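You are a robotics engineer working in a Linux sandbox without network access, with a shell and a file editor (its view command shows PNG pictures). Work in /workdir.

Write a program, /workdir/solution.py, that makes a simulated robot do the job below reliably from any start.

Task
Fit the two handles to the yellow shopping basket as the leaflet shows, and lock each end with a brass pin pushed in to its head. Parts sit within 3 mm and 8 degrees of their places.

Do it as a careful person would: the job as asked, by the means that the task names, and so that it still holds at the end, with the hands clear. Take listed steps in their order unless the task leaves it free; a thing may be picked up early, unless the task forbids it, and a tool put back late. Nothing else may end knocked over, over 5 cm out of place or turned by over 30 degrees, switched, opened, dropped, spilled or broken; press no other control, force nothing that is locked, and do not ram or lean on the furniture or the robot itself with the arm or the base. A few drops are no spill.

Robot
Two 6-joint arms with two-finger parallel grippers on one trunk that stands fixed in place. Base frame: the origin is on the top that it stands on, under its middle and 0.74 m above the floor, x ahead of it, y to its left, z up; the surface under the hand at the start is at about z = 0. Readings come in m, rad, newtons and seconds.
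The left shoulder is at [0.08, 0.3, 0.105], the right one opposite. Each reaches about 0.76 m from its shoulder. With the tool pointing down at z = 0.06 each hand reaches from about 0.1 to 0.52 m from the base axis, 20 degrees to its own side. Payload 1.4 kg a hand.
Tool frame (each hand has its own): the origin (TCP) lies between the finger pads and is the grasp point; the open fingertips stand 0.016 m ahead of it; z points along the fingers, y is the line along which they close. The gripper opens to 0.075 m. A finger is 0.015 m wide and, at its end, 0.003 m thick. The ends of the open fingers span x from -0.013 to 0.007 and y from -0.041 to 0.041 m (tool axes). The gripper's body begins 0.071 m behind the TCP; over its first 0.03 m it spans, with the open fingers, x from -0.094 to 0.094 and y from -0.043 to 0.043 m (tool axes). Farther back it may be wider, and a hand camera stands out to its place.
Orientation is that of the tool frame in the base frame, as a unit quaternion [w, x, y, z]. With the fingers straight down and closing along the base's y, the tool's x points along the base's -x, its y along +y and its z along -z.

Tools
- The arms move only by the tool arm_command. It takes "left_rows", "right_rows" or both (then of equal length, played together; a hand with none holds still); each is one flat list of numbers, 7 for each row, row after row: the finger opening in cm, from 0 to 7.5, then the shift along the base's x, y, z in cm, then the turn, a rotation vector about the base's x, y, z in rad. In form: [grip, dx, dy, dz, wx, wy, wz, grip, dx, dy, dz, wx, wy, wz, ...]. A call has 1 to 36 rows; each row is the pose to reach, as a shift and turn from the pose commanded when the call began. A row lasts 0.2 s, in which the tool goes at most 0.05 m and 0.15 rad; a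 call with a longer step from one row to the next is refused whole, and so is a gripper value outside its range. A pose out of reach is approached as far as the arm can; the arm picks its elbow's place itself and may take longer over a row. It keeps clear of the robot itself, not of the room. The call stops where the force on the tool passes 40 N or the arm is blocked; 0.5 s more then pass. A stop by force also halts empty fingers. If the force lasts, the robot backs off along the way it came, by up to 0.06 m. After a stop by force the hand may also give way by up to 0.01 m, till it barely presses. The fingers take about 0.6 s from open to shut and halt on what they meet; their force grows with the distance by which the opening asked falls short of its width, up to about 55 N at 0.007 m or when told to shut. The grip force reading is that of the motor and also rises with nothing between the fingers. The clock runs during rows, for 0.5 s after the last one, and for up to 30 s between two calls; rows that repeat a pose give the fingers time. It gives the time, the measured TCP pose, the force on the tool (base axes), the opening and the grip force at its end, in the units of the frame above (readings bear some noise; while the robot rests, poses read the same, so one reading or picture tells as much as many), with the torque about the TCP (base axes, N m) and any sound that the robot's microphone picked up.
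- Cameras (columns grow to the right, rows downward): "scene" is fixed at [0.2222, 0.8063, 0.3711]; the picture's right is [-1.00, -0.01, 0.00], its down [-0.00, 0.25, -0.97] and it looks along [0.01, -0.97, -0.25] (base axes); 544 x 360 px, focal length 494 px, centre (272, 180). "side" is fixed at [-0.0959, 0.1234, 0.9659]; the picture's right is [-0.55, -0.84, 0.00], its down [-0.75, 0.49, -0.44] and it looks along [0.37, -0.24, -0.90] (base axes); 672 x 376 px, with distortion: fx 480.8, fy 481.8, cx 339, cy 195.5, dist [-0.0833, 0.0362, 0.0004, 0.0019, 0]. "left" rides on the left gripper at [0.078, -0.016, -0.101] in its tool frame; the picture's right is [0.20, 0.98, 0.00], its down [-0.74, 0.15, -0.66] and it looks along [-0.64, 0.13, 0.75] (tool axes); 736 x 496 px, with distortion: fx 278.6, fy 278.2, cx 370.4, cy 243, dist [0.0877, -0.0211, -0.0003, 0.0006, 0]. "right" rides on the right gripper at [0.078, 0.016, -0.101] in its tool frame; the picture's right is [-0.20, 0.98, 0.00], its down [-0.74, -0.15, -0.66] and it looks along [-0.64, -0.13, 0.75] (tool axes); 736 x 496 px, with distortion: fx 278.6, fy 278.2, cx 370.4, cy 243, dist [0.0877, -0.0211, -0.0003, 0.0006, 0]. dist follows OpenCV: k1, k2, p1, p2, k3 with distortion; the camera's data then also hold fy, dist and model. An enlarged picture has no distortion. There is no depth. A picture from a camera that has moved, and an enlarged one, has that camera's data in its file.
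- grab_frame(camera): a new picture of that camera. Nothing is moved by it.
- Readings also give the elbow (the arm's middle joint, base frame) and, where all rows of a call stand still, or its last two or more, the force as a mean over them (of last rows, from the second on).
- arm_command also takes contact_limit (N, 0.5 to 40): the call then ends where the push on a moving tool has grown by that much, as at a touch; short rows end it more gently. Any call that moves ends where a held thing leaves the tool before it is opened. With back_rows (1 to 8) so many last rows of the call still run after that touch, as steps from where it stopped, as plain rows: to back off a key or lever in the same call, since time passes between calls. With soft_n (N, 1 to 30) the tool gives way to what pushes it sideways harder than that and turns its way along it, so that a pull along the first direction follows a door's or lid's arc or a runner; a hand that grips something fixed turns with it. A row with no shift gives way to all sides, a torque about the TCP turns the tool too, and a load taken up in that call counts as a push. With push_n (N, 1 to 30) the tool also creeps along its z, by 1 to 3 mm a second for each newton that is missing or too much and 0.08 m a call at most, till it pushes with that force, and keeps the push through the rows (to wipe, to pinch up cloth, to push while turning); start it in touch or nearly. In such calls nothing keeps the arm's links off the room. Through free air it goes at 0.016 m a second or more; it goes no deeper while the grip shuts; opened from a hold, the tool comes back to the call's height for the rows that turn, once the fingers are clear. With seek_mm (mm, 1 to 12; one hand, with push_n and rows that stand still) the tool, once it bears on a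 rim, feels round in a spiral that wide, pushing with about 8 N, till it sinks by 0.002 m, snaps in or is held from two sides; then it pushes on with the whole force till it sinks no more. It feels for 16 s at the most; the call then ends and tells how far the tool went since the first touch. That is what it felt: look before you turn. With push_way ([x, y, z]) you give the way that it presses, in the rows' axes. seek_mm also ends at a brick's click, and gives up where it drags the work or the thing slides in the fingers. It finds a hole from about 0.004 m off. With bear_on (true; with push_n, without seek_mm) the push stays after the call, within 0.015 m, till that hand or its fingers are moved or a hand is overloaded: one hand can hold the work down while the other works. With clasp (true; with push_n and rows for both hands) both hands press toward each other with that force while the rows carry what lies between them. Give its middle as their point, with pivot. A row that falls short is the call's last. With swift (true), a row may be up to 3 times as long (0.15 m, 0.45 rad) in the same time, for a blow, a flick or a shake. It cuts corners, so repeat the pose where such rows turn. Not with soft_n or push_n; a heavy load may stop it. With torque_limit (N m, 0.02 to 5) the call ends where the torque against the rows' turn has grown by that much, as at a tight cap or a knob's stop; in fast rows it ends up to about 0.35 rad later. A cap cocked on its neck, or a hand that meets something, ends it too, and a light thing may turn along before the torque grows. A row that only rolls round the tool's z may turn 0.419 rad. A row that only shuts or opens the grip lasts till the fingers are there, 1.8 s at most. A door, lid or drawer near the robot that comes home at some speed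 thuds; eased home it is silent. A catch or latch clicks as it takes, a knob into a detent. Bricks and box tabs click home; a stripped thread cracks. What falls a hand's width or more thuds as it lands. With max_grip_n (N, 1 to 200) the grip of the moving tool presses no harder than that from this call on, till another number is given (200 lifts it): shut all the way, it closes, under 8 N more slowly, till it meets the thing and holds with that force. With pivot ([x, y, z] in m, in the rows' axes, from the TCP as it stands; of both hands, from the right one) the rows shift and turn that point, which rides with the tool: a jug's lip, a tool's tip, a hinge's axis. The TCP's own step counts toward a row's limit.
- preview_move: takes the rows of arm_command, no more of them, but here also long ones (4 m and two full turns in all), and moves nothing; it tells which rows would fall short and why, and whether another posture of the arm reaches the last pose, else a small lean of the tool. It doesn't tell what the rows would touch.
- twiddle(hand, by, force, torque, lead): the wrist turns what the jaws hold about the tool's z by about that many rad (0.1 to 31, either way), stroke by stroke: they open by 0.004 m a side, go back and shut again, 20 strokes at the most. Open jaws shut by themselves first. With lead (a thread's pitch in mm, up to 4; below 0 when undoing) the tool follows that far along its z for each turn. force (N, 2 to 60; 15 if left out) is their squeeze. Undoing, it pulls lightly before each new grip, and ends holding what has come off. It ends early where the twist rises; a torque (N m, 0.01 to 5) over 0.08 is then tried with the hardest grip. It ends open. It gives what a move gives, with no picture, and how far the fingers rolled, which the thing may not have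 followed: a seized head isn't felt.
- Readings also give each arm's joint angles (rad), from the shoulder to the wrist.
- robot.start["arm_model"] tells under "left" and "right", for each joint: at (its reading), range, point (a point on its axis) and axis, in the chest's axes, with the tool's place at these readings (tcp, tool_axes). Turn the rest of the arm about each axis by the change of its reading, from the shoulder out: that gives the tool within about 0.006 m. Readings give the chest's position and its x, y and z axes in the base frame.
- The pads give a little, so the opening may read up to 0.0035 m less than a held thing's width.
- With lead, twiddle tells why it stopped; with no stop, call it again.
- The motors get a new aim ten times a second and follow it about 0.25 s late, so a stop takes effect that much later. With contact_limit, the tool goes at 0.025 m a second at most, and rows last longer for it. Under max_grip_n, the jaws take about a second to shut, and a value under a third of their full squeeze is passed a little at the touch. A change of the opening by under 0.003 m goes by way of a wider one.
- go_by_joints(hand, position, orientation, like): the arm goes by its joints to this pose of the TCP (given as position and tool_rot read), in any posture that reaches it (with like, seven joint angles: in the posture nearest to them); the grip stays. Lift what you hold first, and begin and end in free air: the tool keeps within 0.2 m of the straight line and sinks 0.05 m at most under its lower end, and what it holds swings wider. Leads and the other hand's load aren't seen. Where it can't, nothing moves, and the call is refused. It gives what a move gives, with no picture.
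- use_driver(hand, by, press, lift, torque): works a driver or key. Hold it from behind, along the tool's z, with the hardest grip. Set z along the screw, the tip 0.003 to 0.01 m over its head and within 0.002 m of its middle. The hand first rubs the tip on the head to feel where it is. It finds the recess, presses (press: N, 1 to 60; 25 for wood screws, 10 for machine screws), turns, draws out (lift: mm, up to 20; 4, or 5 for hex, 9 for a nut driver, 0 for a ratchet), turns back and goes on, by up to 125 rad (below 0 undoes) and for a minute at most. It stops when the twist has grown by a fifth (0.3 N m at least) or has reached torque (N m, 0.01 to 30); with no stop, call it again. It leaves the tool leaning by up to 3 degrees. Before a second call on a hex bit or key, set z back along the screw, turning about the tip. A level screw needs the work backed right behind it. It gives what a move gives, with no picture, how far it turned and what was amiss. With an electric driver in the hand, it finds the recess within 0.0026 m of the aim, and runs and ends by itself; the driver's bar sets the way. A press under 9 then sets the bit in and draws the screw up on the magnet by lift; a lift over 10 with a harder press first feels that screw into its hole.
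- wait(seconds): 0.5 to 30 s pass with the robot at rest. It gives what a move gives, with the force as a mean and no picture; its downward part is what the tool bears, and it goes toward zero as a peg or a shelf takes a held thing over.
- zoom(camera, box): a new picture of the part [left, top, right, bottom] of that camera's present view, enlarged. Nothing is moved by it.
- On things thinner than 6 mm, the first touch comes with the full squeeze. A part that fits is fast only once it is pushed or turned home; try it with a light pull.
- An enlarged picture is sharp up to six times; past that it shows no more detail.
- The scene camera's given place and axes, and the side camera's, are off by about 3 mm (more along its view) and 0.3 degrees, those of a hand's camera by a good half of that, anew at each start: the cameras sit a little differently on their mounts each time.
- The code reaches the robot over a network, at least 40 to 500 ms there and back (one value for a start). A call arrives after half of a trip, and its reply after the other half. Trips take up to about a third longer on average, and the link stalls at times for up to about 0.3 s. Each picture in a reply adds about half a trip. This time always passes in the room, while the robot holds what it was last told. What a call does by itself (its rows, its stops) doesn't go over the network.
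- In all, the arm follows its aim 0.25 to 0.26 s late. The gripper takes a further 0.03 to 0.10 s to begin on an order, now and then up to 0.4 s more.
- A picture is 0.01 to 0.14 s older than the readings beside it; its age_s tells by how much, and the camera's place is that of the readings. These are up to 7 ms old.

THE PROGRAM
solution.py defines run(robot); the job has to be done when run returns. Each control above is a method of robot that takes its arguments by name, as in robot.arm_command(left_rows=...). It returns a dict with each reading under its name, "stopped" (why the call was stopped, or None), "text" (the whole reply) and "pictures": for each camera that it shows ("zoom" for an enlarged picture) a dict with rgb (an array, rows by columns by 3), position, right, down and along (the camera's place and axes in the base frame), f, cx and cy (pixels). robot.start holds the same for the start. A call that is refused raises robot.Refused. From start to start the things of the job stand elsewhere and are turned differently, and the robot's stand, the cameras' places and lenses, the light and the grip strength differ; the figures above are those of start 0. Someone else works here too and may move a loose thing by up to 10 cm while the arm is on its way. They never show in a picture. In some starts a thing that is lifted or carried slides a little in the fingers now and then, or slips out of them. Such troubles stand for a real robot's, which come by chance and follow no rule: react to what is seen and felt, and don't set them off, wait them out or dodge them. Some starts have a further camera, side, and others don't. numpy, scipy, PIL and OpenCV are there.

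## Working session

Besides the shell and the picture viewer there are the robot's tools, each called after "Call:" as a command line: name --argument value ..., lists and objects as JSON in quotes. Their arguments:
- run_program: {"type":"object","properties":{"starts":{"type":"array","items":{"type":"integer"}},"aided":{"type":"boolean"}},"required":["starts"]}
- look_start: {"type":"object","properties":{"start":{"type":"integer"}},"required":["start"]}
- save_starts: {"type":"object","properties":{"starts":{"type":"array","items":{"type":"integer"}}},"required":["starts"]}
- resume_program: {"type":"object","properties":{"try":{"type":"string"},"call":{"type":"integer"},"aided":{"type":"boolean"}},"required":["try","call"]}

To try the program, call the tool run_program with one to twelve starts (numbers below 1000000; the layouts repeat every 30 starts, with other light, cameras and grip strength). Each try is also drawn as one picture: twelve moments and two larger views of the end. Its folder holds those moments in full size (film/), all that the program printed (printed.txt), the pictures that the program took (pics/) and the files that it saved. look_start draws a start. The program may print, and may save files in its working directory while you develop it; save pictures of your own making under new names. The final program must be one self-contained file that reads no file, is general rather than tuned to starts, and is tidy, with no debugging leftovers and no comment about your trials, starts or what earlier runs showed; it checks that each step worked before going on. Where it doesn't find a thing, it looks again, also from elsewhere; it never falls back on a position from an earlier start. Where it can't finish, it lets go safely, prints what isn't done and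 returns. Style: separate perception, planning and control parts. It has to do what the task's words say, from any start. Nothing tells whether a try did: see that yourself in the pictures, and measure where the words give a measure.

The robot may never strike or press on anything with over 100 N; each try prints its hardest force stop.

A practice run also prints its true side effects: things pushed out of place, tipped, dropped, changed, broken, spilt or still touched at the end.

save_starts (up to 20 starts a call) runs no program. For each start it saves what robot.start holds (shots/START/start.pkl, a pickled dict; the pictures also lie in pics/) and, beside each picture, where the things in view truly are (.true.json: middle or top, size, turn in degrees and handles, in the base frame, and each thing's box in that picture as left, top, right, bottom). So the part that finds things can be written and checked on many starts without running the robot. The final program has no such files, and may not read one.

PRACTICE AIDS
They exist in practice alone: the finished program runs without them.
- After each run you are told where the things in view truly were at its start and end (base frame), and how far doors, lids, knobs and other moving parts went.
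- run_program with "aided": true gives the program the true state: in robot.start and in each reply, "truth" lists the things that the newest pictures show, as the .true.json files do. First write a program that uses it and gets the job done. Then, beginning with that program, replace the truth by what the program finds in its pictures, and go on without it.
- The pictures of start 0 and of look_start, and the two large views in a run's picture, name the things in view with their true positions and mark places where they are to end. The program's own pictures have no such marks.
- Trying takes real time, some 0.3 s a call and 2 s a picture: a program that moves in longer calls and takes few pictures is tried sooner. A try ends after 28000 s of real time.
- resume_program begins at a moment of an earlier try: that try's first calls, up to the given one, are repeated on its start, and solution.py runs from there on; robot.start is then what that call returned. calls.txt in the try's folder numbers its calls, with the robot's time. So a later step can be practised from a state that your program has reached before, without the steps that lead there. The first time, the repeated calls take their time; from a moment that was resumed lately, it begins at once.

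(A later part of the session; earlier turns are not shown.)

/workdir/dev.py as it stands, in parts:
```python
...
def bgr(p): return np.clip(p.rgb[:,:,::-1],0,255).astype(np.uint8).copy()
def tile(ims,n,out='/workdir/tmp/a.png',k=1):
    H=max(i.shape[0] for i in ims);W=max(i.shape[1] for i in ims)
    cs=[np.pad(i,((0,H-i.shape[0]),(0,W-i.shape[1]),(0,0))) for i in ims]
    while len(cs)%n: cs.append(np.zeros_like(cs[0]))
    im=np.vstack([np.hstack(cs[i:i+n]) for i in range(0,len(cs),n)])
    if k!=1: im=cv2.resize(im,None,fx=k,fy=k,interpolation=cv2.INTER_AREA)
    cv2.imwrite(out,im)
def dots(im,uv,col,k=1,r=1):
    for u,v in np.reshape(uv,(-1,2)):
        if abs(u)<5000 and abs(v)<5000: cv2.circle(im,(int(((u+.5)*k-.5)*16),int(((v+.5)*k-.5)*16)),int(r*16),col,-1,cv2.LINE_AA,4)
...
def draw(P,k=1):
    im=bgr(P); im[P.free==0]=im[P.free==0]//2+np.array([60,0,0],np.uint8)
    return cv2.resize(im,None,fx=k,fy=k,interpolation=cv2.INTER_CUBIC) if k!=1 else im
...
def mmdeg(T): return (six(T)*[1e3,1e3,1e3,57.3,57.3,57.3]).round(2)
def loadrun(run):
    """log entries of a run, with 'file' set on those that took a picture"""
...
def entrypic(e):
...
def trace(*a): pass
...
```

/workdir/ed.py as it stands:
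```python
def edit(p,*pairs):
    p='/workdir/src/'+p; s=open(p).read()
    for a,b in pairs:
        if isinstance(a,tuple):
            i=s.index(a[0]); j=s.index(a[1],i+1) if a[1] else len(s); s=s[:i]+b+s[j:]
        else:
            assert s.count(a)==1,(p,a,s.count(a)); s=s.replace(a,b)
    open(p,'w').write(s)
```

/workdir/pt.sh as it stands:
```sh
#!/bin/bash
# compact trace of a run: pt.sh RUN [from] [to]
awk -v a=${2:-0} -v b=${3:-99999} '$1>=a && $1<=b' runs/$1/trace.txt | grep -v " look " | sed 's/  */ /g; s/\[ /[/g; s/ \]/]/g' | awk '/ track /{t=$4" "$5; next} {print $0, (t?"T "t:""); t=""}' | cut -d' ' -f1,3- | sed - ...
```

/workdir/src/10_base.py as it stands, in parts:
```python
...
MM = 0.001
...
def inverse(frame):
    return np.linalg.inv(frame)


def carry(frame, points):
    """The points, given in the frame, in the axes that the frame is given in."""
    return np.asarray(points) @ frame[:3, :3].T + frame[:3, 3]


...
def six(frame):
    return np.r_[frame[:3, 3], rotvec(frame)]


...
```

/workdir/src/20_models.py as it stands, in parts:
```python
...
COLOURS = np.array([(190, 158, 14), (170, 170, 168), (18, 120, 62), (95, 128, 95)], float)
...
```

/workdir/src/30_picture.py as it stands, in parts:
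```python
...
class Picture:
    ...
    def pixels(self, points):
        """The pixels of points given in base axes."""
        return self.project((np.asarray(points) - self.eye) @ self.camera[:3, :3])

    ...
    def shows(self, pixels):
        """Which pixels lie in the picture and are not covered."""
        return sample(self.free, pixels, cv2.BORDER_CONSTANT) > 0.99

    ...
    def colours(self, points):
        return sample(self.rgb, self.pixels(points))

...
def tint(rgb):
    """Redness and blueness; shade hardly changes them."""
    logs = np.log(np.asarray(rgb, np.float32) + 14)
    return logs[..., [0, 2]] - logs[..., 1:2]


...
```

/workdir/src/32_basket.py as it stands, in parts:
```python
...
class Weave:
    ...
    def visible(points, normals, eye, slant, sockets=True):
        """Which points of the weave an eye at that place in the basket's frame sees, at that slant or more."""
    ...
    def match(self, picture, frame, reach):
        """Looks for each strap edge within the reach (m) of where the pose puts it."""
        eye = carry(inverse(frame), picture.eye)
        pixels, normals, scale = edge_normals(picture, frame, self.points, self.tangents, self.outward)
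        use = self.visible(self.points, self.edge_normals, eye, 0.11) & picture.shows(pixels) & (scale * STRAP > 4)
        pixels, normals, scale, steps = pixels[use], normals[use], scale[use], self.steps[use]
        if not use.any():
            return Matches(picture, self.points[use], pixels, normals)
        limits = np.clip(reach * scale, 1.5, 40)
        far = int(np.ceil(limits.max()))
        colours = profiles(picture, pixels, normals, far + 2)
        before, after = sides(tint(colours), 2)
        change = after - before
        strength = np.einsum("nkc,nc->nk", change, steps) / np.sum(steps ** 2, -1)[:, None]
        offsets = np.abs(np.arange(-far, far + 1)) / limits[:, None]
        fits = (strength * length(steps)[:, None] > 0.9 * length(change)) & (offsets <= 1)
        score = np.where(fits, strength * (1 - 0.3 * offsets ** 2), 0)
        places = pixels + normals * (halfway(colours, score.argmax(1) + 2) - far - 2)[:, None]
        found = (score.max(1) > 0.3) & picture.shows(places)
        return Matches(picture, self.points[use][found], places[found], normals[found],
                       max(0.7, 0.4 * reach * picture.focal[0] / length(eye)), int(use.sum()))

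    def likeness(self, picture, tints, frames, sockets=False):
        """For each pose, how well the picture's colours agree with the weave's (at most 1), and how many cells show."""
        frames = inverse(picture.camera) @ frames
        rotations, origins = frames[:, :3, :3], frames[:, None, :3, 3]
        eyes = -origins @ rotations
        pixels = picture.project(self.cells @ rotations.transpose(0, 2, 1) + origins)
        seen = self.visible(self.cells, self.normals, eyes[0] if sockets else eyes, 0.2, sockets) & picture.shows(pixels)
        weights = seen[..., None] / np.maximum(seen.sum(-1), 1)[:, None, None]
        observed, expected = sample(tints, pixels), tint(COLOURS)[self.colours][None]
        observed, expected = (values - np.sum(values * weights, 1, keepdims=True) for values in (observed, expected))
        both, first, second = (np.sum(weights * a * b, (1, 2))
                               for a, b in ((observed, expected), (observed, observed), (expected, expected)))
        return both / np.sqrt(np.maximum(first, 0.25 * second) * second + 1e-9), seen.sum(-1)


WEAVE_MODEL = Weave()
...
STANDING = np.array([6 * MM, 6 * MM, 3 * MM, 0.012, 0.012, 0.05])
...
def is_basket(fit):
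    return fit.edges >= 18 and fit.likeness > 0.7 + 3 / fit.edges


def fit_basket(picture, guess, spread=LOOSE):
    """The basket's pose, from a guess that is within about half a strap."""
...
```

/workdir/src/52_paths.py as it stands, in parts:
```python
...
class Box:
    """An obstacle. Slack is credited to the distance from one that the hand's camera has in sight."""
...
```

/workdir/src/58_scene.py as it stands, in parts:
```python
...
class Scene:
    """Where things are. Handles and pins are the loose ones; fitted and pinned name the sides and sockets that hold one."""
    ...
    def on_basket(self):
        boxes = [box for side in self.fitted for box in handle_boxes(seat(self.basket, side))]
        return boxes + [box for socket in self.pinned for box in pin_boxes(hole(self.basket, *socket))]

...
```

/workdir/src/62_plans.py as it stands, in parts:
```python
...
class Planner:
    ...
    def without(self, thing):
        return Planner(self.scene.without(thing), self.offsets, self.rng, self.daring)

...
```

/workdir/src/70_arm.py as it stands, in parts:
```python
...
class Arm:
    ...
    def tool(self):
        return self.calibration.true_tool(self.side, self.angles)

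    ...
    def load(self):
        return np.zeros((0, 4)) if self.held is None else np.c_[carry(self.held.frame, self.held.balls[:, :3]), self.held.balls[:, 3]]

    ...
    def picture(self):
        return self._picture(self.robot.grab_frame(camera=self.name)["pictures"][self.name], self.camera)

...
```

```bash
cd /workdir && cat > tmp/holds.py <<'EOF'
from dev import *
import re
# for every pin take: truth pin vs. estimated, and tool at shutting
for run in sorted(glob.glob('runs/025_start*')):
    L=loadrun(run)
    T=[l.rstrip() for l in open(run+'/trace.txt')]
    for i,l in enumerate(T):
        m=re.match(r'(\d+) \d+s gap ([\d.e-]+) of ([\d.]+)',l)
        if not m or float(m[3]) in (0.007,0.014,0.0035): continue
        n=int(m[1]); 
        st=[x for x in T[:i] if 'STEP' in x][-1]
        side=float(st.split()[4]); h='left' if side>0 else 'right'
        pins=[x for x in T[:i] if ' pin ' in x][-2:]
        downs=[x for x in T[max(0,i-6):i] if ' down ' in x]
        e=L[n-1]; tool=e['extra'][h][0]
        z=tool[:3,2]; 
        print(run[-7:],n,h[0],'gap %.1f/%.1f'%(float(m[2])*1e3,float(m[3])*1e3),'toolz',z.round(2),[ ' '.join(p.split()[3:5]) for p in pins],[' '.join(d.split()[3:7]) for d in downs])
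EOF
python tmp/holds.py 2>&1 | tail -70; PYTHONPATH=. python tmp/holds.py | cut -c1-190
```

```text
start10 177 l gap 0.0/10.8 toolz [-0.05  0.2  -0.98] ['0.99 101', '0.00 0'] ['rise -0.0 lag 5.3']
start10 233 r gap 9.6/10.8 toolz [-0.01  0.18 -0.98] ['0.99 103', '1.00 102'] ['rise -1.0 lag 4.1']
start10 304 l gap 9.4/10.8 toolz [ 0.03 -0.23 -0.97] ['1.00 102', '1.00 105'] ['rise -1.8 lag 5.6']
start13 184 r gap 9.4/10.8 toolz [ 0.01 -0.   -1.  ] ['1.00 104', '1.00 104'] ['rise -0.6 lag 4.3']
start13 235 r gap 9.6/10.8 toolz [ 0.26 -0.07 -0.96] ['0.99 103', '1.00 104'] ['rise 1.3 lag 4.2']
start13 307 l gap 29.8/30.4 toolz [-0.  0. -1.] ['0.95 100', '0.97 102'] ['rise -3.2 lag 4.6']
start13 345 r gap 9.4/10.8 toolz [ 0. -0. -1.] ['1.00 104', '1.00 102'] ['rise 4.0 lag 4.4', 'rise 1.3 lag 5.3']
start13 422 l gap 9.6/10.8 toolz [ 0. -0. -1.] ['0.98 102', '1.00 102'] ['rise -1.7 lag 4.1']
start13 452 l gap 9.2/10.8 toolz [-0.05 -0.54 -0.84] ['0.95 92', '0.89 75'] ['rise -0.2 lag 6.2']
start14 177 r gap 9.5/10.8 toolz [ 0.  0. -1.] ['0.99 101', '0.98 98'] ['rise -0.4 lag 5.5']
start14 210 r gap 9.3/10.8 toolz [ 0.14 -0.18 -0.97] ['1.00 100', '1.00 105'] ['rise -1.0 lag 5.4']
start14 293 r gap 9.5/10.8 toolz [ 0.27 -0.09 -0.96] ['1.00 100', '1.00 105'] ['rise -1.5 lag 4.2']
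start14 407 l gap 9.5/10.8 toolz [-0.27 -0.08 -0.96] ['0.98 98', '1.00 102'] ['rise -1.3 lag 4.9']
start14 476 l gap 9.2/10.8 toolz [-0.27 -0.08 -0.96] ['1.00 100', '1.00 102'] ['rise -1.5 lag 4.6']
start14 548 l gap 9.6/10.8 toolz [ 0.1  -0.27 -0.96] ['1.00 102', '1.00 104'] ['rise -0.8 lag 4.6']
start15 178 r gap 9.5/10.8 toolz [ 0.01 -0.01 -1.  ] ['1.00 104', '1.00 102'] ['rise -0.7 lag 5.4']
start15 229 r gap 9.3/10.8 toolz [ 0.  0. -1.] ['1.00 104', '1.00 102'] ['rise -0.4 lag 5.5']
start15 279 l gap 9.4/10.8 toolz [-0.27 -0.47 -0.84] ['0.98 95', '0.96 81'] ['rise 1.1 lag 4.8']
start15 328 r gap 9.6/10.8 toolz [ 0.01 -0.   -1.  ] ['1.00 104', '1.00 104'] ['rise -0.6 lag 5.0']
start16 189 r gap 9.2/10.8 toolz [-0.2   0.05 -0.98] ['0.99 103', '1.00 102'] ['rise -1.6 lag 4.7']
start16 238 r gap 9.7/10.8 toolz [ 0.55 -0.04 -0.84] ['0.92 89', '0.76 64'] ['rise 1.1 lag 5.4']
start16 292 l gap 9.4/10.8 toolz [ 0.31 -0.48 -0.82] ['0.97 94', '0.81 68'] ['rise -0.6 lag 4.8']
start16 337 l gap 0.0/10.8 toolz [ 0.41  0.29 -0.87] ['0.98 96', '0.85 82'] ['rise 0.5 lag 4.3']
start16 393 l gap 9.5/10.8 toolz [ 0.47  0.13 -0.87] ['1.00 98', '0.89 83'] ['rise 0.6 lag 5.7']
start17 193 r gap 9.3/10.8 toolz [ 0.15  0.13 -0.98] ['1.00 104', '0.98 100'] ['rise 0.9 lag 4.6']
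start17 244 r gap 9.2/10.8 toolz [ 0.01  0.21 -0.98] ['1.00 104', '1.00 102'] ['rise 0.8 lag 4.4']
start17 294 l gap 9.4/10.8 toolz [ 0.28  0.13 -0.95] ['1.00 102', '1.00 101'] ['rise -0.3 lag 4.7']
start17 327 l gap 9.3/10.8 toolz [ 0.19  0.51 -0.84] ['0.81 79', '0.68 57'] ['rise 0.7 lag 6.3']
start17 389 l gap 0.0/10.8 toolz [ 0.11 -0.74 -0.66] ['0.99 96', '0.96 86'] ['rise 0.9 lag 4.5', 'rise 4.0 lag 5.2', 'rise 2.2 lag 4.9']
start17 462 l gap 0.0/10.8 toolz [ 0.14 -0.74 -0.66] ['1.00 95', '0.96 88'] ['rise 4.0 lag 4.0', 'rise 1.5 lag 4.7', 'rise 1.7 lag 4.9']
_start8 220 r gap 9.5/10.8 toolz [-0.04  0.54 -0.84] ['0.84 85', '0.82 76'] ['rise 2.6 lag 5.7', 'rise 2.7 lag 4.8']
_start8 293 r gap 9.4/10.8 toolz [-0.09  0.54 -0.84] ['0.90 81', '0.81 68'] ['rise 0.0 lag 5.5']
_start8 354 l gap 0.0/4.9 toolz [-0.2  -0.55 -0.81] ['1.00 92', '1.00 90'] ['rise -1.1 lag 5.1']
_start8 418 l gap 9.7/10.8 toolz [ 0.   -0.17 -0.98] ['0.99 101', '0.98 98'] ['rise -1.3 lag 4.3']
_start8 445 l gap 9.2/10.8 toolz [ 0.01  0.   -1.  ] ['1.00 104', '1.00 102'] ['rise -1.3 lag 4.5']
_start8 494 l gap 9.4/10.8 toolz [ 0.3  -0.29 -0.91] ['1.00 104', '1.00 102'] ['rise -1.9 lag 4.3']
_start8 527 l gap 9.2/10.8 toolz [-0.2   0.04 -0.98] ['1.00 102', '1.00 97'] ['rise -0.8 lag 5.3']
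_start9 243 r gap 9.5/10.8 toolz [ 0.54 -0.09 -0.84] ['0.95 92', '0.86 74'] ['rise 1.8 lag 4.7', 'rise 1.9 lag 6.1']
_start9 297 r gap 8.9/10.8 toolz [ 0.57  0.02 -0.82] ['0.98 95', '0.88 76'] ['rise -0.3 lag 5.2']
_start9 414 l gap 0.2/10.8 toolz [ 0.16 -0.54 -0.83] ['1.00 99', '0.90 77'] ['rise 2.0 lag 5.4', 'rise 1.7 lag 5.9']
_start9 471 l gap 9.3/10.8 toolz [ 0.17 -0.44 -0.88] ['1.00 101', '1.00 89'] ['rise -0.4 lag 5.9']
_start9 522 r gap 9.4/10.8 toolz [ 0.05  0.26 -0.97] ['1.00 106', '0.99 103'] ['rise -0.8 lag 5.1']
_start9 554 l gap 9.2/10.8 toolz [-0. -0. -1.] ['1.00 104', '1.00 102'] ['rise -0.3 lag 6.1']Traceback (most recent call last):
  File "/workdir/tmp/holds.py", line 1, in <module>
    from dev import *
  File "/workdir/dev.py", line 2, in <module>
    for f in sorted(glob.glob('/workdir/src/*.py')): exec(compile(open(f).read(),f,'exec'))
                                                     ~~~~^^^^^^^^^^^^^^^^^^^^^^^^^^^^^^^^^^
  File "/workdir/src/10_base.py", line 7, in <module>
    import cv2
ModuleNotFoundError: No module named 'cv2'
```

```bash
cd /workdir && W=150 ./pt.sh 025_start14 205 700 | grep -v "advance\|line up" | cut -c1-150; grep -n "no basket" runs/025_start14/trace.txt
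```

```text
209 down rise -1.0 lag 5.4 [0.6 -1.2 0.1] [0.7 0.7 3.9] 
210 gap 0.0093 of 0.0108 
214 held 1.00 41 [0. -0.5 -0.3 -0. 0.7 0.1] 
218 no basket 0.00 0 
220 no basket 0.00 0 
221 no basket 0.00 0 
221 TROUBLE the basket is not in sight 
240 pin 0.94 97 [375.3 -99.6 7.6 0.2 -0.1 125.1] 
241 pin 0.97 101 [346.5 137.1 5.8 0. -0. 53.4] 
242 pin 0.99 103 [317.7 258.6 5.5 0. -0.1 53.2] 
243 pin 0.20 20 [256. 427.3 6.1 0. 0. 97.5] 
245 no basket 0.00 0 
246 pin 0.26 31 [255.8 375.5 5.6 0. 0.1 4.6] 
247 pin 0.17 20 [258.5 387.8 5.3 0.2 0. 178.] 
248 pin 0.33 34 [256.3 428.7 4.6 -0.1 0.1 142.6] 
250 no basket 0.00 0 
255 no basket 0.00 0 
263 no basket 0.00 0 
267 no basket 0.00 0 
270 pin 0.67 68 [143. -178.1 6.7 -0. -0. -102.7] 
274 no basket 0.00 0 
277 STEP insert_pin -1.0 room 0.0128 [-0.1 2.4 13.6 169. -1.7 -19.3] penalty 0.0028 
280 pin 1.00 100 [374.6 -101.3 6.9 0.1 -0.1 125.1] 
285 pin 1.00 105 [374.7 -102.3 7. 0.3 -0.2 124.8] 
292 down rise -1.5 lag 4.2 [1.2 1.2 0.] [-2.4 -1.5 4.7] 
293 gap 0.0095 of 0.0108 
298 held 1.00 44 [0.5 -0.7 -0.1 0. 0.6 -0.] 
301 no basket 0.00 0 
340 head 0.98 50 [-5.9 0.4 -1. 0.1 -5.3 -1.7] eye [0.0116 -0.035 0.1868] [((50, -94, 88), 98)] 
340 STEP press_pin -1.0 room 0.015 [-12.4 0. 13.5 180. -0. 0.] penalty 0.0 
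362 head 1.00 51 [-3.6 1.1 -0.9 0.1 -5.5 -2.9] eye [0.0147 -0.0086 0.1986] [((50, -92, 88), 98)] 
362 STEP press_pin -1.0 room 0.015 [-12.4 0. 13.5 180. -0. 0.] penalty 0.0 
365 no basket 0.00 0 
389 head 1.00 55 [-1.1 1. -0.3 0.1 -2.4 -3.3] eye [-0.0398 0.0262 0.147] [((50, -89, 89), 93)] 
389 STEP insert_pin 1.0 room 0.0085 [-0.1 -2.4 13.6 -169. -1.7 19.3] penalty 0.0028 
394 pin 0.98 98 [313.1 259.7 6.5 -0. 0.1 52.9] 
399 pin 1.00 102 [313.6 261.1 6.9 -0. 0.1 53.] 
406 down rise -1.3 lag 4.9 [1.9 -0.6 -0.1] [1.6 -1.2 5.2] 
407 gap 0.0095 of 0.0108 
408 TROUBLE the pin cannot reach its hole as it is held 
426 no basket 0.00 0 
427 pin 0.85 87 [316.6 260.7 6. 0. -0.1 53.2] 
428 pin 0.26 31 [257.4 375.1 5.3 -0. 0. 19.7] 
429 pin 0.11 11 [253.8 383.5 5.2 -0. 0. 53.] 
430 pin 0.27 28 [257.3 427.7 4.9 -0.1 0. 159.6] 
433 pin 0.95 102 [346.5 137.2 5.9 0.1 -0.3 53.5] 
435 no basket 0.00 0 
436 pin 0.33 34 [254.3 427.3 6.1 0. -0. 39.] 
445 pin 0.95 95 [140.7 -175. 7.6 0.1 0.1 -103.3] 
448 no basket 0.00 0 
452 no basket 0.00 0 
459 no basket 0.00 0 
461 STEP insert_pin 1.0 room 0.0076 [-0.1 -2.4 13.6 -169. -1.7 19.3] penalty 0.0028 
465 pin 1.00 100 [310.6 262.2 6.9 -0.1 0.2 52.9] 
469 pin 1.00 102 [312. 262.1 7.1 -0.1 0.1 52.9] 
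475 down rise -1.5 lag 4.6 [0.8 0.1 -0.1] [-0.2 0.4 5.4] 
476 gap 0.0092 of 0.0108 
477 TROUBLE the pin cannot reach its hole as it is held 
490 pin 0.98 100 [345.8 137.2 6.2 -0. 0.1 53.5] 
491 pin 0.00 0 [0. 0. 0. 0. 0. 0.] 
492 pin 0.00 0 [0. 0. 0. 0. 0. 0.] 
493 pin 0.96 100 [319.3 260.7 4.8 -0. 0. 53.] 
494 pin 0.34 33 [256.5 377.4 5.5 0. -0. 104.] 
495 pin 0.29 29 [254.7 427.7 5.5 0. -0. 51.3] 
498 no basket 0.00 0 
499 pin 0.17 17 [258.9 447.6 5.6 0. 0. -114.8] 
500 pin 0.16 17 [255.2 382.9 5.4 -0. 0. 71.9] 
504 no basket 0.00 0 
506 no basket 0.00 0 
510 pin 0.45 45 [517.3 93.7 5.6 0. -0.1 -2.4] 
515 no basket 0.00 0 
522 pin 0.95 97 [141. -176.1 7.9 -0.1 -0. -103.1] 
526 no basket 0.00 0 
528 no basket 0.00 0 
531 STEP insert_pin 1.0 room 0.0077 [-0.1 2.5 14. 169. -1.7 -19.3] penalty 0.0059 
534 pin 1.00 102 [316.4 260.1 5.9 -0. 0.1 52.8] 
539 pin 1.00 104 [316.3 260.4 5.8 -0. 0.1 53.] 
547 down rise -0.8 lag 4.6 [0. -0.4 0.] [1. 0.3 3.9] 
548 gap 0.0096 of 0.0108 
552 held 1.00 49 [-1. 0.3 0.9 -0. 2.7 -0.3] 
555 no basket 0.00 0 
557 no basket 0.00 0 
558 no basket 0.00 0 
558 TROUBLE the basket is not in sight 
7:18 46s no basket 0.00 0
20:39 84s no basket 0.00 0
22:45 103s no basket 0.00 0
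25:50 110s no basket 0.00 0
30:58 121s no basket 0.00 0
105:218 341s no basket 0.00 0
106:220 343s no basket 0.00 0
107:221 343s no basket 0.00 0
114:245 405s no basket 0.00 0
118:250 412s no basket 0.00 0
120:255 424s no basket 0.00 0
123:263 446s no basket 0.00 0
125:267 451s no basket 0.00 0
129:274 462s no basket 0.00 0
137:301 513s no basket 0.00 0
177:365 634s no basket 0.00 0
200:426 720s no basket 0.00 0
207:435 734s no basket 0.00 0
214:448 759s no basket 0.00 0
216:452 766s no basket 0.00 0
219:459 782s no basket 0.00 0
233:498 849s no basket 0.00 0
237:504 859s no basket 0.00 0
238:506 862s no basket 0.00 0
242:515 886s no basket 0.00 0
247:526 912s no basket 0.00 0
248:528 915s no basket 0.00 0
256:555 960s no basket 0.00 0
257:557 962s no basket 0.00 0
258:558 962s no basket 0.00 0
```

```bash
cd /workdir && cat v.py; python v.py 025_start14:217,220,221,555,558 3 0.6; ls runs/025_start14 runs/025_start14/film
```

```text
"""v.py RUN:N ... shows the pictures taken at those calls"""
from dev import *
ims=[]; C={}
for a in sys.argv[1:]:
    if ':' not in a: continue
    r,ns=a.split(':'); L=C.setdefault(r,loadrun('runs/'+r))
    for n in ns.split(','):
        e=[e for e in L if e['n']<=int(n) and e.get('file')][-1]; im=bgr(entrypic(e)); cv2.putText(im,f"{r} {e['n']}",(5,20),0,.7,(0,0,255),2); ims.append(im)
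k=[a for a in sys.argv[1:] if ':' not in a]
tile(ims,int(k[0]) if k else 3,k=float(k[1]) if len(k)>1 else .66)
runs/025_start14:
calls.txt
dump.pkl
film
film.png
pics
printed.txt
scenes.pkl
solution.py
trace.txt

runs/025_start14/film:
00_0s.png
01_46s.png
02_77s.png
03_121s.png
04_181s.png
05_227s.png
06_324s.png
07_399s.png
08_566s.png
09_787s.png
10_880s.png
11_995s.png
```

View /workdir/tmp/a.png

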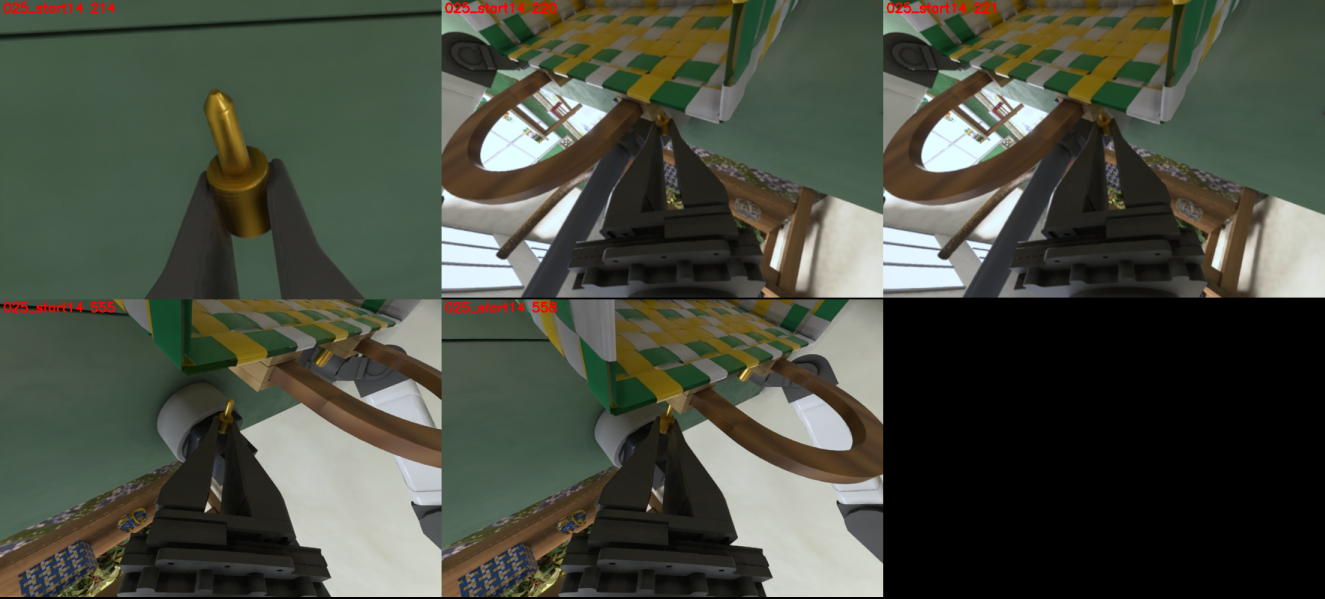

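View /workdir/runs/025_start14/film.png

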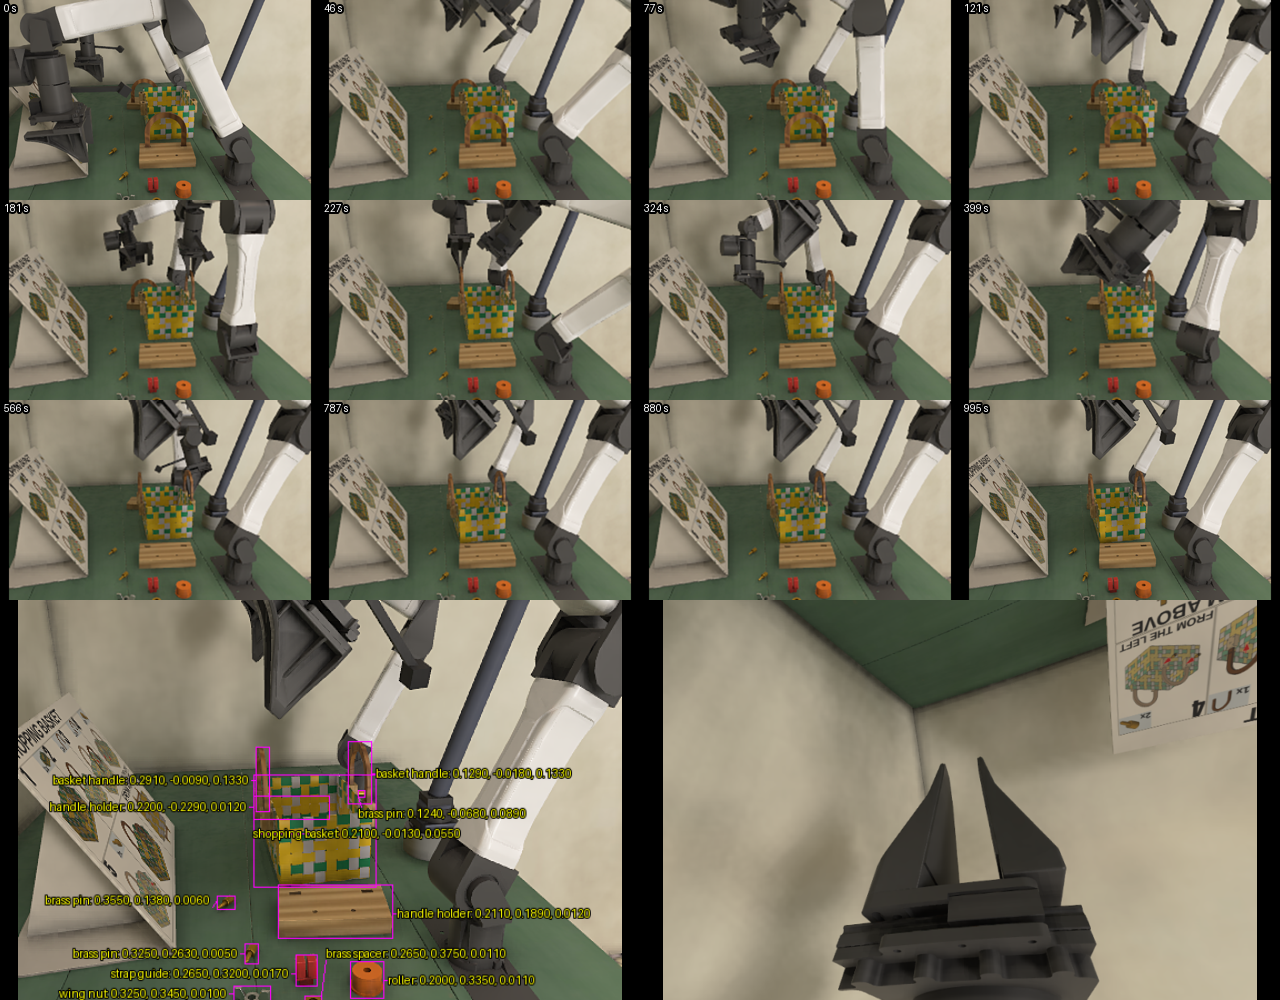

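```bash
cd /workdir && cat > tmp/nb.py <<'EOF'
from dev import *
L=loadrun('runs/025_start14'); ims=[]
for n in (218,220,301,365,555,558):
    e=L[n-1]; P=entrypic(e); B=e['extra']['basket']; d=dict(e['extra']['scene']); d['others']=[Box(*b) for b in d['others']]; sc=Scene(**d)
    Q=P.without(sc.on_basket())
    eye=carry(inverse(B),P.eye)
    cells=WEAVE_MODEL.likeness(Q,Q.rgb[...,:2],B[None])[1][0]
    f=fit_basket(Q,B,STANDING); m=WEAVE_MODEL.match(Q,B,8*MM)
    print(n,eye.round(3),cells,m.tried,len(m.points),'%.2f'%f.likeness,f.edges,mmdeg(inverse(B)@f.frame))
    im=draw(Q); dots(im,Q.pixels(carry(B,m.points)),(0,0,255),1,2); ims.append(im)
tile(ims,3,k=.6)
EOF
python tmp/nb.py
```

```text
218 [ 0.118 -0.041  0.158] 14 67 2 0.00 0 [ 0. -0.  0.  0.  0. -0.]
220 [ 0.12  -0.019  0.155] 67 165 36 0.78 33 [-0.22  0.7   1.15 -0.03  0.01 -0.12]
301 [ 0.102 -0.037  0.17 ] 25 113 9 0.00 0 [-0.  0.  0.  0.  0. -0.]
365 [ 0.105 -0.071  0.191] 9 16 13 1.00 14 [ 0.17  1.05  1.5   0.17  0.01 -0.16]
555 [-0.129 -0.044  0.147] 11 65 1 0.00 0 [-0.  0.  0.  0.  0.  0.]
558 [-0.127 -0.027  0.15 ] 47 155 24 0.75 21 [ 0.7   1.09  1.73 -0.09 -0.43  0.06]
```

View /workdir/tmp/a.png

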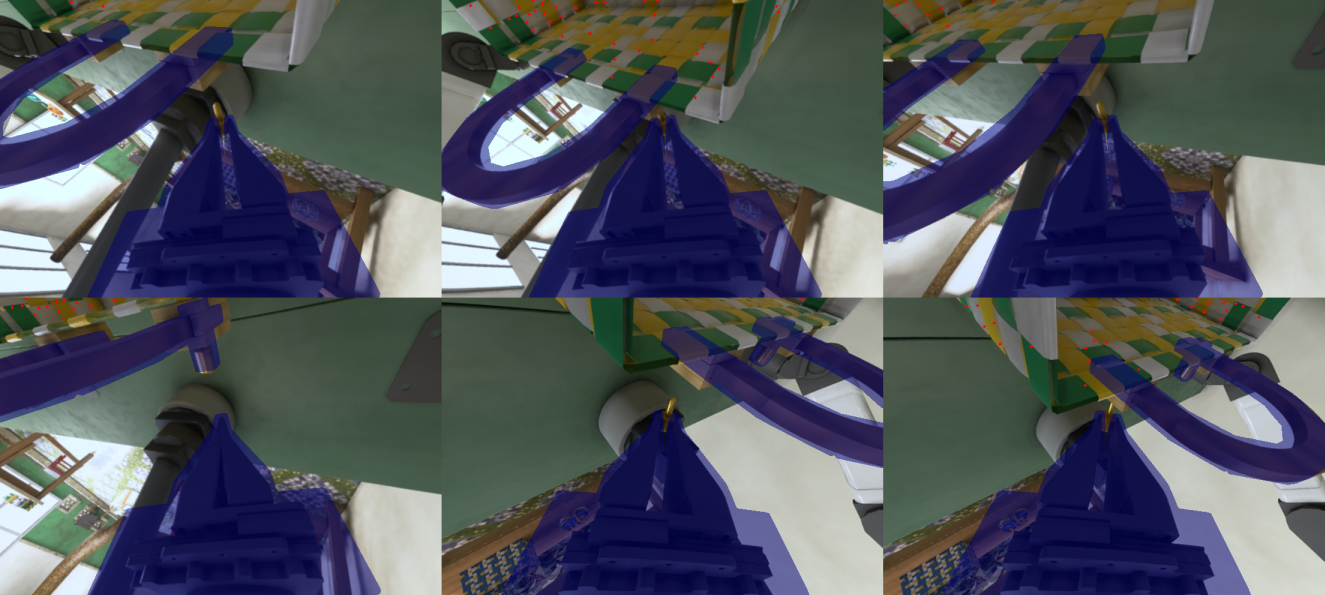

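```bash
cd /workdir && cat > tmp/nb2.py <<'EOF'
from dev import *
L=loadrun('runs/025_start14'); ims=[]
for n in (220,558):
    e=L[n-1]; P=entrypic(e); B=e['extra']['basket']
    eye=carry(inverse(B),P.eye); W=WEAVE_MODEL
    v=W.visible(W.cells,W.normals,eye,0.11)
    im=cv2.resize(bgr(P),None,fx=2,fy=2,interpolation=cv2.INTER_CUBIC)
    for c,col in zip(W.cells[v],W.colours[v]):
        px=P.pixels(carry(B,c)); dots(im,px,(0,0,0),2,5); dots(im,px,tuple(int(x) for x in COLOURS[col][::-1]*1.3),2,4)
    v=W.visible(W.points,W.edge_normals,eye,0.11); dots(im,P.pixels(carry(B,W.points[v])),(0,0,255),2,1.5)
    ims.append(im[:480])
tile(ims,1)
EOF
python tmp/nb2.py
```

```text
(no output)
```

View /workdir/tmp/a.png

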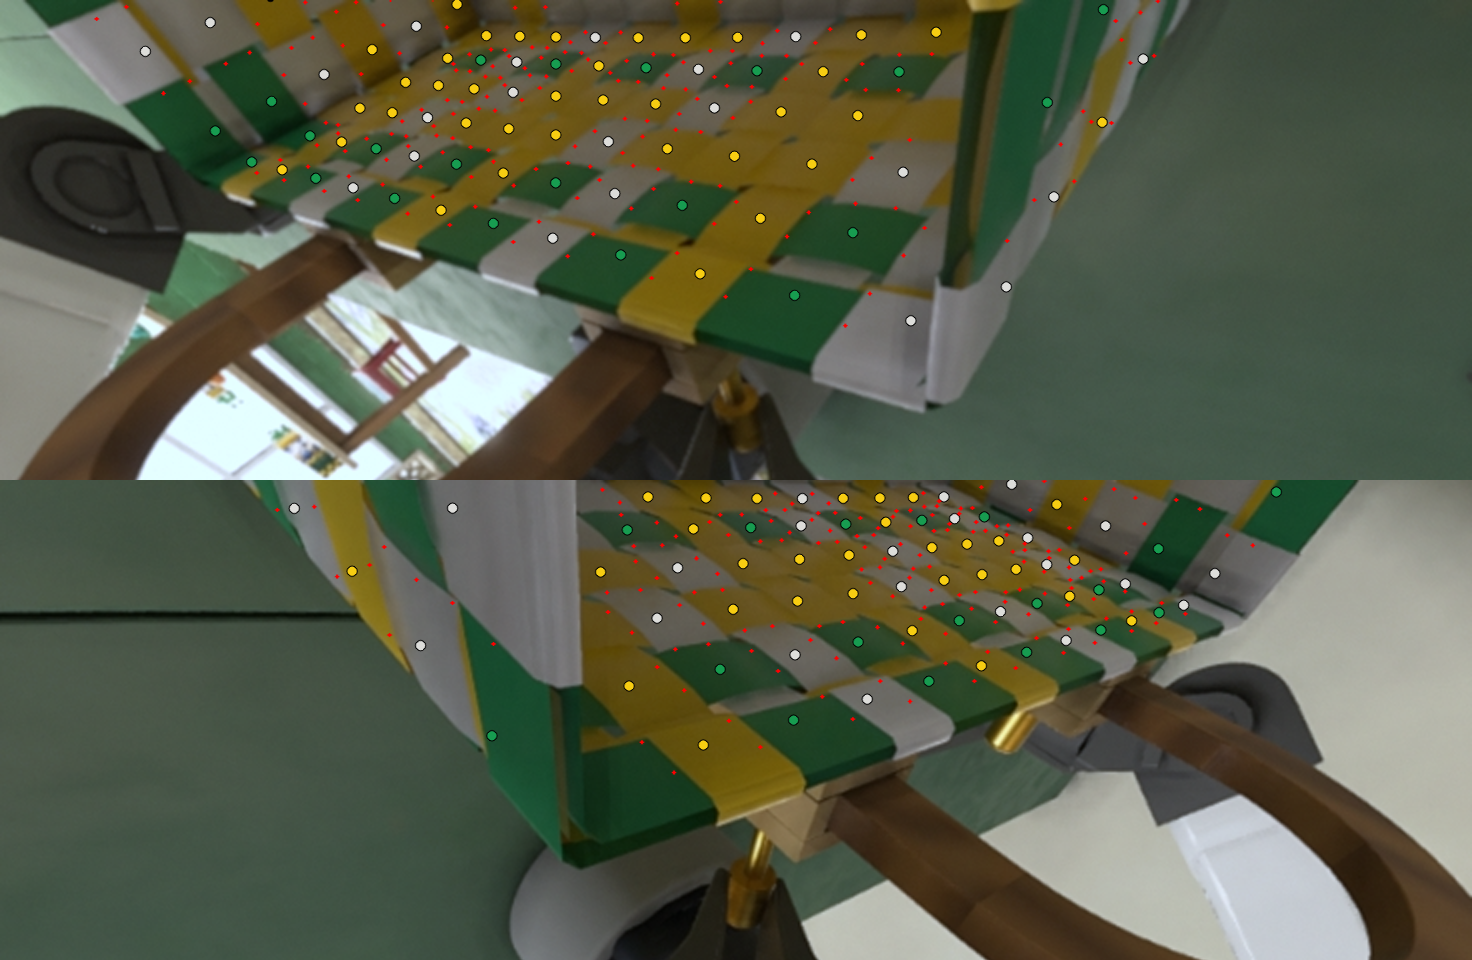

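```bash
cd /workdir && cat > tmp/nb3.py <<'EOF'
from dev import *
L=loadrun('runs/025_start14'); ims=[]
e=L[220-1]; P=entrypic(e); B=e['extra']['basket']
eye=carry(inverse(B),P.eye); W=WEAVE_MODEL
v=W.visible(W.cells,W.normals,eye,0.2)&P.shows(P.pixels(carry(B,W.cells)))
cols=P.colours(carry(B,W.cells[v]))
for k in range(3):
    s=W.colours[v]==k
    print(k,s.sum(),cols[s].mean(0),tint(cols[s]).mean(0),tint(cols[s]).std(0),tint(COLOURS[k]))
print(W.likeness(P,tint(P.rgb),B[None],True))
m=W.match(P,B,8*MM); print(m.tried,len(m.points))
d=dict(e['extra']['scene']); d['others']=[Box(*b) for b in d['others']]; sc=Scene(**d)
Q=P.without(sc.on_basket()); m=W.match(Q,B,8*MM); print(m.tried,len(m.points))
for c,col,x in zip(W.cells[v],W.colours[v],cols): print((c*1e3).round(),col,x.round())
EOF
python tmp/nb3.py | head -60
```

```text
0 33 [105.9546  84.69    28.7172] [ 0.1963 -0.8732] [0.0233 0.2637] [ 0.1706 -1.8153]
1 18 [103.3932  97.3317  85.6955] [ 0.0539 -0.1151] [0.0194 0.0601] [ 0.     -0.0109]
2 20 [38.0057 68.4829 39.4799] [-0.4787 -0.4381] [0.156  0.0713] [-1.4321 -0.5671]
(array([0.8109]), array([71]))
177 39
165 36
[-96. -69.  46.] 0 [104.  82.  22.]
[-96. -69.  63.] 0 [107.  87.  46.]
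[-96. -69.  81.] 2 [22. 62. 32.]
[-96. -68.  98.] 2 [36. 68. 40.]
[-79. -69.  11.] 0 [100.  81.  37.]
[-79. -69.  28.] 2 [53. 68. 34.]
[-79. -69.  46.] 0 [110.  91.  45.]
[-79. -69.  63.] 0 [112.  88.  21.]
[-79. -69.  81.] 0 [113.  94.  46.]
[-79. -68.  98.] 0 [114.  99.  43.]
[-61. -69.  11.] 0 [97. 78. 35.]
[-61. -69.  28.] 1 [103.  96.  79.]
[-61. -69.  46.] 0 [110.  86.  30.]
[-61. -69.  63.] 1 [109. 102.  86.]
[-61. -69.  81.] 2 [48. 74. 42.]
[-61. -68.  98.] 2 [39. 75. 47.]
[-44. -69.  11.] 1 [93. 87. 79.]
[-44. -69.  28.] 2 [52. 70. 41.]
[-44. -69.  46.] 1 [106.  97.  80.]
[-44. -69.  63.] 0 [110.  88.  29.]
[-44. -69.  81.] 1 [108. 102.  85.]
[-44. -68.  98.] 1 [109. 106.  97.]
[-26. -69.  11.] 0 [98. 80. 42.]
[-26. -69.  28.] 0 [108.  88.  46.]
[-26. -69.  46.] 0 [109.  86.  25.]
[-26. -69.  63.] 0 [112.  89.  23.]
[-26. -69.  81.] 2 [44. 72. 40.]
[-26. -68.  98.] 2 [47. 75. 44.]
[ -9. -69.  11.] 0 [101.  79.  23.]
[ -9. -69.  28.] 2 [48. 70. 46.]
[ -9. -69.  46.] 0 [109.  87.  35.]
[ -9. -69.  63.] 0 [110.  88.  21.]
[ -9. -69.  81.] 0 [111.  89.  24.]
[ -9. -68.  98.] 0 [117.  94.  23.]
[  9. -69.  11.] 0 [99. 80. 41.]
[  9. -69.  28.] 1 [103.  95.  80.]
[  9. -69.  46.] 0 [107.  86.  31.]
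[  9. -69.  63.] 1 [104.  97.  85.]
[  9. -69.  81.] 2 [40. 70. 38.]
[  9. -68.  98.] 2 [40. 73. 41.]
[ 26. -69.  11.] 1 [95. 91. 86.]
[ 26. -69.  28.] 2 [46. 70. 50.]
[ 26. -69.  46.] 1 [103.  95.  81.]
[ 26. -69.  63.] 0 [108.  87.  25.]
[ 26. -69.  81.] 1 [107. 100.  92.]
[ 26. -68.  98.] 1 [112. 108. 100.]
[ 44. -69.  11.] 0 [97. 78. 38.]
[ 44. -69.  28.] 0 [106.  86.  39.]
[ 44. -69.  46.] 0 [109.  86.  34.]
[ 44. -69.  63.] 0 [112.  87.  20.]
[ 44. -69.  81.] 2 [33. 69. 38.]
[ 44. -68.  98.] 2 [32. 71. 40.]
[ 61. -69.  11.] 0 [97. 75.  6.]
[ 61. -69.  28.] 2 [43. 66. 42.]
```

```bash
cd /workdir && cp -r src old/src_d && cat > tmp/reg_basket.py <<'EOF'
from dev import *
out={}
for run in sorted(glob.glob('runs/025_start*'))+sorted(glob.glob('runs/023_start*'))[:4]:
    L=loadrun(run)
    for i,e in enumerate(L):
        if e['name']!='grab_frame' or e['extra']['basket'] is None or 'scene' not in e['extra']: continue
        P=entrypic(e); B=e['extra']['basket']; d=dict(e['extra']['scene']); d['others']=[Box(*b) for b in d['others']]; sc=Scene(**d)
        Q=P.without(sc.on_basket()); cells=WEAVE_MODEL.likeness(Q,Q.rgb[...,:2],B[None])[1][0]
        if cells<4 or cells>120 and i%4: continue
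        f=fit_basket(Q,B,STANDING)
        out[run,e['n']]=(cells,f.likeness,f.edges,is_basket(f),six(inverse(B)@f.frame))
pickle.dump(out,open(sys.argv[1],'wb')); print(len(out),sum(v[3] for v in out.values()))
EOF
python tmp/reg_basket.py tmp/rb_old.pkl
python - <<'EOF'
from ed import edit
edit('32_basket.py',("found = (score.max(1) > 0.3) & picture.shows(places)","found = (score.max(1) > 0.16) & picture.shows(places)"),("np.maximum(first, 0.25 * second)","np.maximum(first, 0.1 * second)"))
EOF
python tmp/reg_basket.py tmp/rb_new.pkl
python - <<'EOF'
import pickle,numpy as np
np.set_printoptions(precision=1,suppress=True,linewidth=150)
a=pickle.load(open('/workdir/tmp/rb_old.pkl','rb'));b=pickle.load(open('/workdir/tmp/rb_new.pkl','rb'))
for k in a:
    d=(a[k][4]-b[k][4])*[1e3,1e3,1e3,57,57,57]
    if a[k][3]!=b[k][3] or (b[k][3] and np.abs(d).max()>1.0) or (not b[k][3] and b[k][0]>12): print(k[0][5:],k[1],a[k][0],'%.2f %d %d -> %.2f %d %d'%(*a[k][1:4],*b[k][1:4]),b[k][4]*[1e3,1e3,1e3,57,57,57])
EOF
```

```text
661 572
661 600
025_start10 47 82 0.00 0 0 -> 0.21 25 0 [-1.8  4.6  2.2 -0.1 -0.3  0.8]
025_start10 52 47 0.70 28 0 -> 0.90 77 1 [ 1.7  0.8  1.7  0.  -0.1  0.2]
025_start10 164 43 0.59 13 0 -> 0.60 17 0 [ 0.1  0.9  0.4 -0.2 -0.4  0.4]
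025_start10 167 25 0.00 0 0 -> 0.64 14 0 [ 0.8 -1.2  1.3 -0.  -0.2  0.8]
025_start10 241 19 0.00 0 0 -> 0.99 14 0 [ 1.8 -2.5  4.5  0.4 -0.3  0.2]
025_start10 311 20 0.00 0 0 -> 0.93 58 1 [-3.7 -2.6  3.5  0.1  0.7  0.1]
025_start10 313 67 0.90 50 1 -> 0.90 74 1 [ 1.  -4.7  5.1  0.3  0.7  0.2]
025_start11 26 24 0.97 16 0 -> 0.97 32 1 [-0.9  2.4 -0.4 -0.2  0.  -0. ]
025_start11 173 24 0.00 0 0 -> 0.96 29 1 [-1.9 -1.4 -0.6 -0.3  0.1 -0.1]
025_start11 219 9 0.00 0 0 -> 0.99 24 1 [-0.4 -1.8 -0.7  0.1 -0.1  0.1]
025_start11 223 10 0.99 17 0 -> 0.99 22 1 [-0.7 -0.9 -0.1 -0.  -0.2 -0.2]
025_start11 261 39 0.75 19 0 -> 0.98 63 1 [ 0.3 -1.  -0.  -0.2 -0.2  0. ]
025_start13 58 46 0.00 0 0 -> 0.94 37 1 [ 3.8 -0.4  1.  -0.2 -0.5 -0.2]
025_start14 196 6 0.99 16 0 -> 0.99 18 1 [ 1.3 -0.1  0.1  0.1 -0.1 -0.2]
025_start14 218 14 0.00 0 0 -> 0.92 32 1 [-0.8 -0.3  0.9 -0.4  0.2 -0.2]
025_start14 220 67 0.78 33 0 -> 0.88 116 1 [-0.6  0.3  0.6 -0.2  0.2 -0.3]
025_start14 221 67 0.79 31 0 -> 0.88 117 1 [-0.9  0.2  0.9 -0.2  0.3 -0.3]
025_start14 301 25 0.00 0 0 -> 0.88 59 1 [-0.8 -0.5  0.6 -0.2  0.3 -0.1]
025_start14 393 7 0.00 0 0 -> 1.00 20 1 [-0.7 -5.   1.2  0.   0.1  0.9]
025_start14 456 26 0.97 22 1 -> 0.97 48 1 [-0.4  0.1 -0.5  0.   0.  -0.1]
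025_start14 533 5 0.00 0 0 -> 0.95 18 1 [ 0.1 -3.3  0.5  0.2 -0.1  0.4]
025_start14 555 11 0.00 0 0 -> 0.85 26 1 [ 0.   0.9  2.2 -0.2 -0.3  0. ]
025_start14 557 47 0.76 24 0 -> 0.89 104 1 [ 0.6  1.1  1.7 -0.1 -0.4  0.1]
025_start14 558 47 0.75 21 0 -> 0.89 102 1 [ 0.7  1.1  1.9 -0.1 -0.4  0.1]
025_start15 6 118 0.42 48 0 -> 0.43 60 0 [-6.5 -4.4 -0.   0.   0.4 -0.1]
025_start15 20 44 0.00 0 0 -> 0.00 0 0 [-0.  0.  0.  0.  0.  0.]
025_start15 185 9 0.00 0 0 -> 0.96 18 1 [-2.1 -0.   1.3 -0.1 -0.  -0.5]
025_start16 27 13 0.00 0 0 -> 0.99 35 1 [ 0.5  4.  -1.2 -0.1  0.1  0.2]
025_start16 38 7 1.00 16 0 -> 1.00 21 1 [ 1.1  1.5 -0.3 -0.   0.  -0. ]
025_start16 53 45 0.84 35 1 -> 0.94 87 1 [ 2.9 -1.   1.2 -0.2  0.2 -0.1]
025_start17 230 12 0.00 0 0 -> 0.92 28 1 [-0.4  0.3 -0.2 -0.1  0.1  0.2]
025_start17 235 10 0.00 0 0 -> 0.92 29 1 [-0.5  0.6 -0.3  0.   0.1  0.2]
025_start17 418 16 0.00 0 0 -> 0.93 17 0 [-2.2  0.2  0.4  0.   0.   0.2]
025_start17 467 21 0.95 16 0 -> 0.95 24 1 [ 0.  -0.   0.4  0.1  0.   0. ]
025_start17 526 15 0.92 17 0 -> 0.92 18 1 [-2.5  1.5  0.3  0.   0.  -0. ]
025_start19 19 43 0.00 0 0 -> 0.96 57 1 [ 2.9  0.4  1.   0.1 -0.2  0.1]
025_start19 173 174 0.75 82 1 -> 0.85 154 1 [ 1.   0.8  6.8 -3.5 -0.   1.1]
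025_start19 181 57 0.00 0 0 -> 0.32 10 0 [ 6.1 -0.1  0.5  0.  -0.   0.9]
025_start19 193 118 0.00 0 0 -> 0.00 0 0 [ 0.  0.  0.  0.  0. -0.]
025_start19 201 218 0.00 0 0 -> 0.00 0 0 [ 0.  0.  0.  0.  0. -0.]
025_start19 213 34 0.00 0 0 -> 0.00 0 0 [ 0.  0.  0.  0.  0. -0.]
025_start19 217 32 0.00 0 0 -> 0.00 0 0 [ 0.  0.  0.  0.  0. -0.]
025_start19 221 202 0.00 0 0 -> 0.00 0 0 [ 0.  0.  0.  0.  0. -0.]
025_start19 226 74 0.00 0 0 -> 0.00 0 0 [ 0.  0.  0.  0.  0. -0.]
025_start19 237 182 0.00 0 0 -> 0.00 0 0 [ 0.  0.  0.  0.  0. -0.]
025_start19 255 21 0.00 0 0 -> 0.00 0 0 [ 0.  0.  0.  0.  0. -0.]
025_start19 281 79 0.00 0 0 -> 0.00 0 0 [ 0.  0.  0.  0.  0. -0.]
025_start19 283 104 0.00 0 0 -> 0.00 0 0 [ 0.  0.  0.  0.  0. -0.]
025_start19 295 68 0.00 0 0 -> 0.00 0 0 [ 0.  0.  0.  0.  0. -0.]
025_start19 325 36 0.00 0 0 -> 0.00 0 0 [ 0.  0.  0.  0.  0. -0.]
025_start19 341 235 0.00 0 0 -> 0.00 0 0 [ 0.  0.  0.  0.  0. -0.]
025_start19 355 44 0.00 0 0 -> 0.00 0 0 [ 0.  0.  0.  0.  0. -0.]
025_start19 359 49 0.00 0 0 -> 0.00 0 0 [ 0.  0.  0.  0.  0. -0.]
025_start19 365 80 0.00 0 0 -> 0.00 0 0 [ 0.  0.  0.  0.  0. -0.]
025_start19 377 166 0.00 0 0 -> 0.00 0 0 [ 0.  0.  0.  0.  0. -0.]
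025_start8 12 111 0.13 11 0 -> 0.13 13 0 [ 4.1 -3.9 -0.9  0.5  0.1  0.8]
025_start8 53 39 0.00 0 0 -> 1.00 99 1 [-3.9 -5.6 -3.9 -0.2  0.3  0.1]
025_start8 200 20 0.00 0 0 -> 0.99 35 1 [-6.1  0.3  2.5 -0.2  0.1 -1. ]
025_start8 205 17 0.00 0 0 -> 0.89 30 1 [-7.2  2.2  2.1 -0.2  0.2 -2.2]
025_start8 223 52 0.99 104 1 -> 0.67 23 0 [-0.   1.   2.9 -0.2  0.3 -1. ]
025_start8 401 21 0.00 0 0 -> 0.00 0 0 [ 0.  0.  0.  0.  0. -0.]
025_start8 449 13 0.00 0 0 -> 0.93 15 0 [-4.6  0.2  1.   0.   0.3  0.5]
025_start8 453 14 0.00 0 0 -> 0.00 0 0 [0. 0. 0. 0. 0. 0.]
025_start9 62 18 0.00 0 0 -> 0.00 0 0 [ 0.  0.  0.  0.  0. -0.]
```

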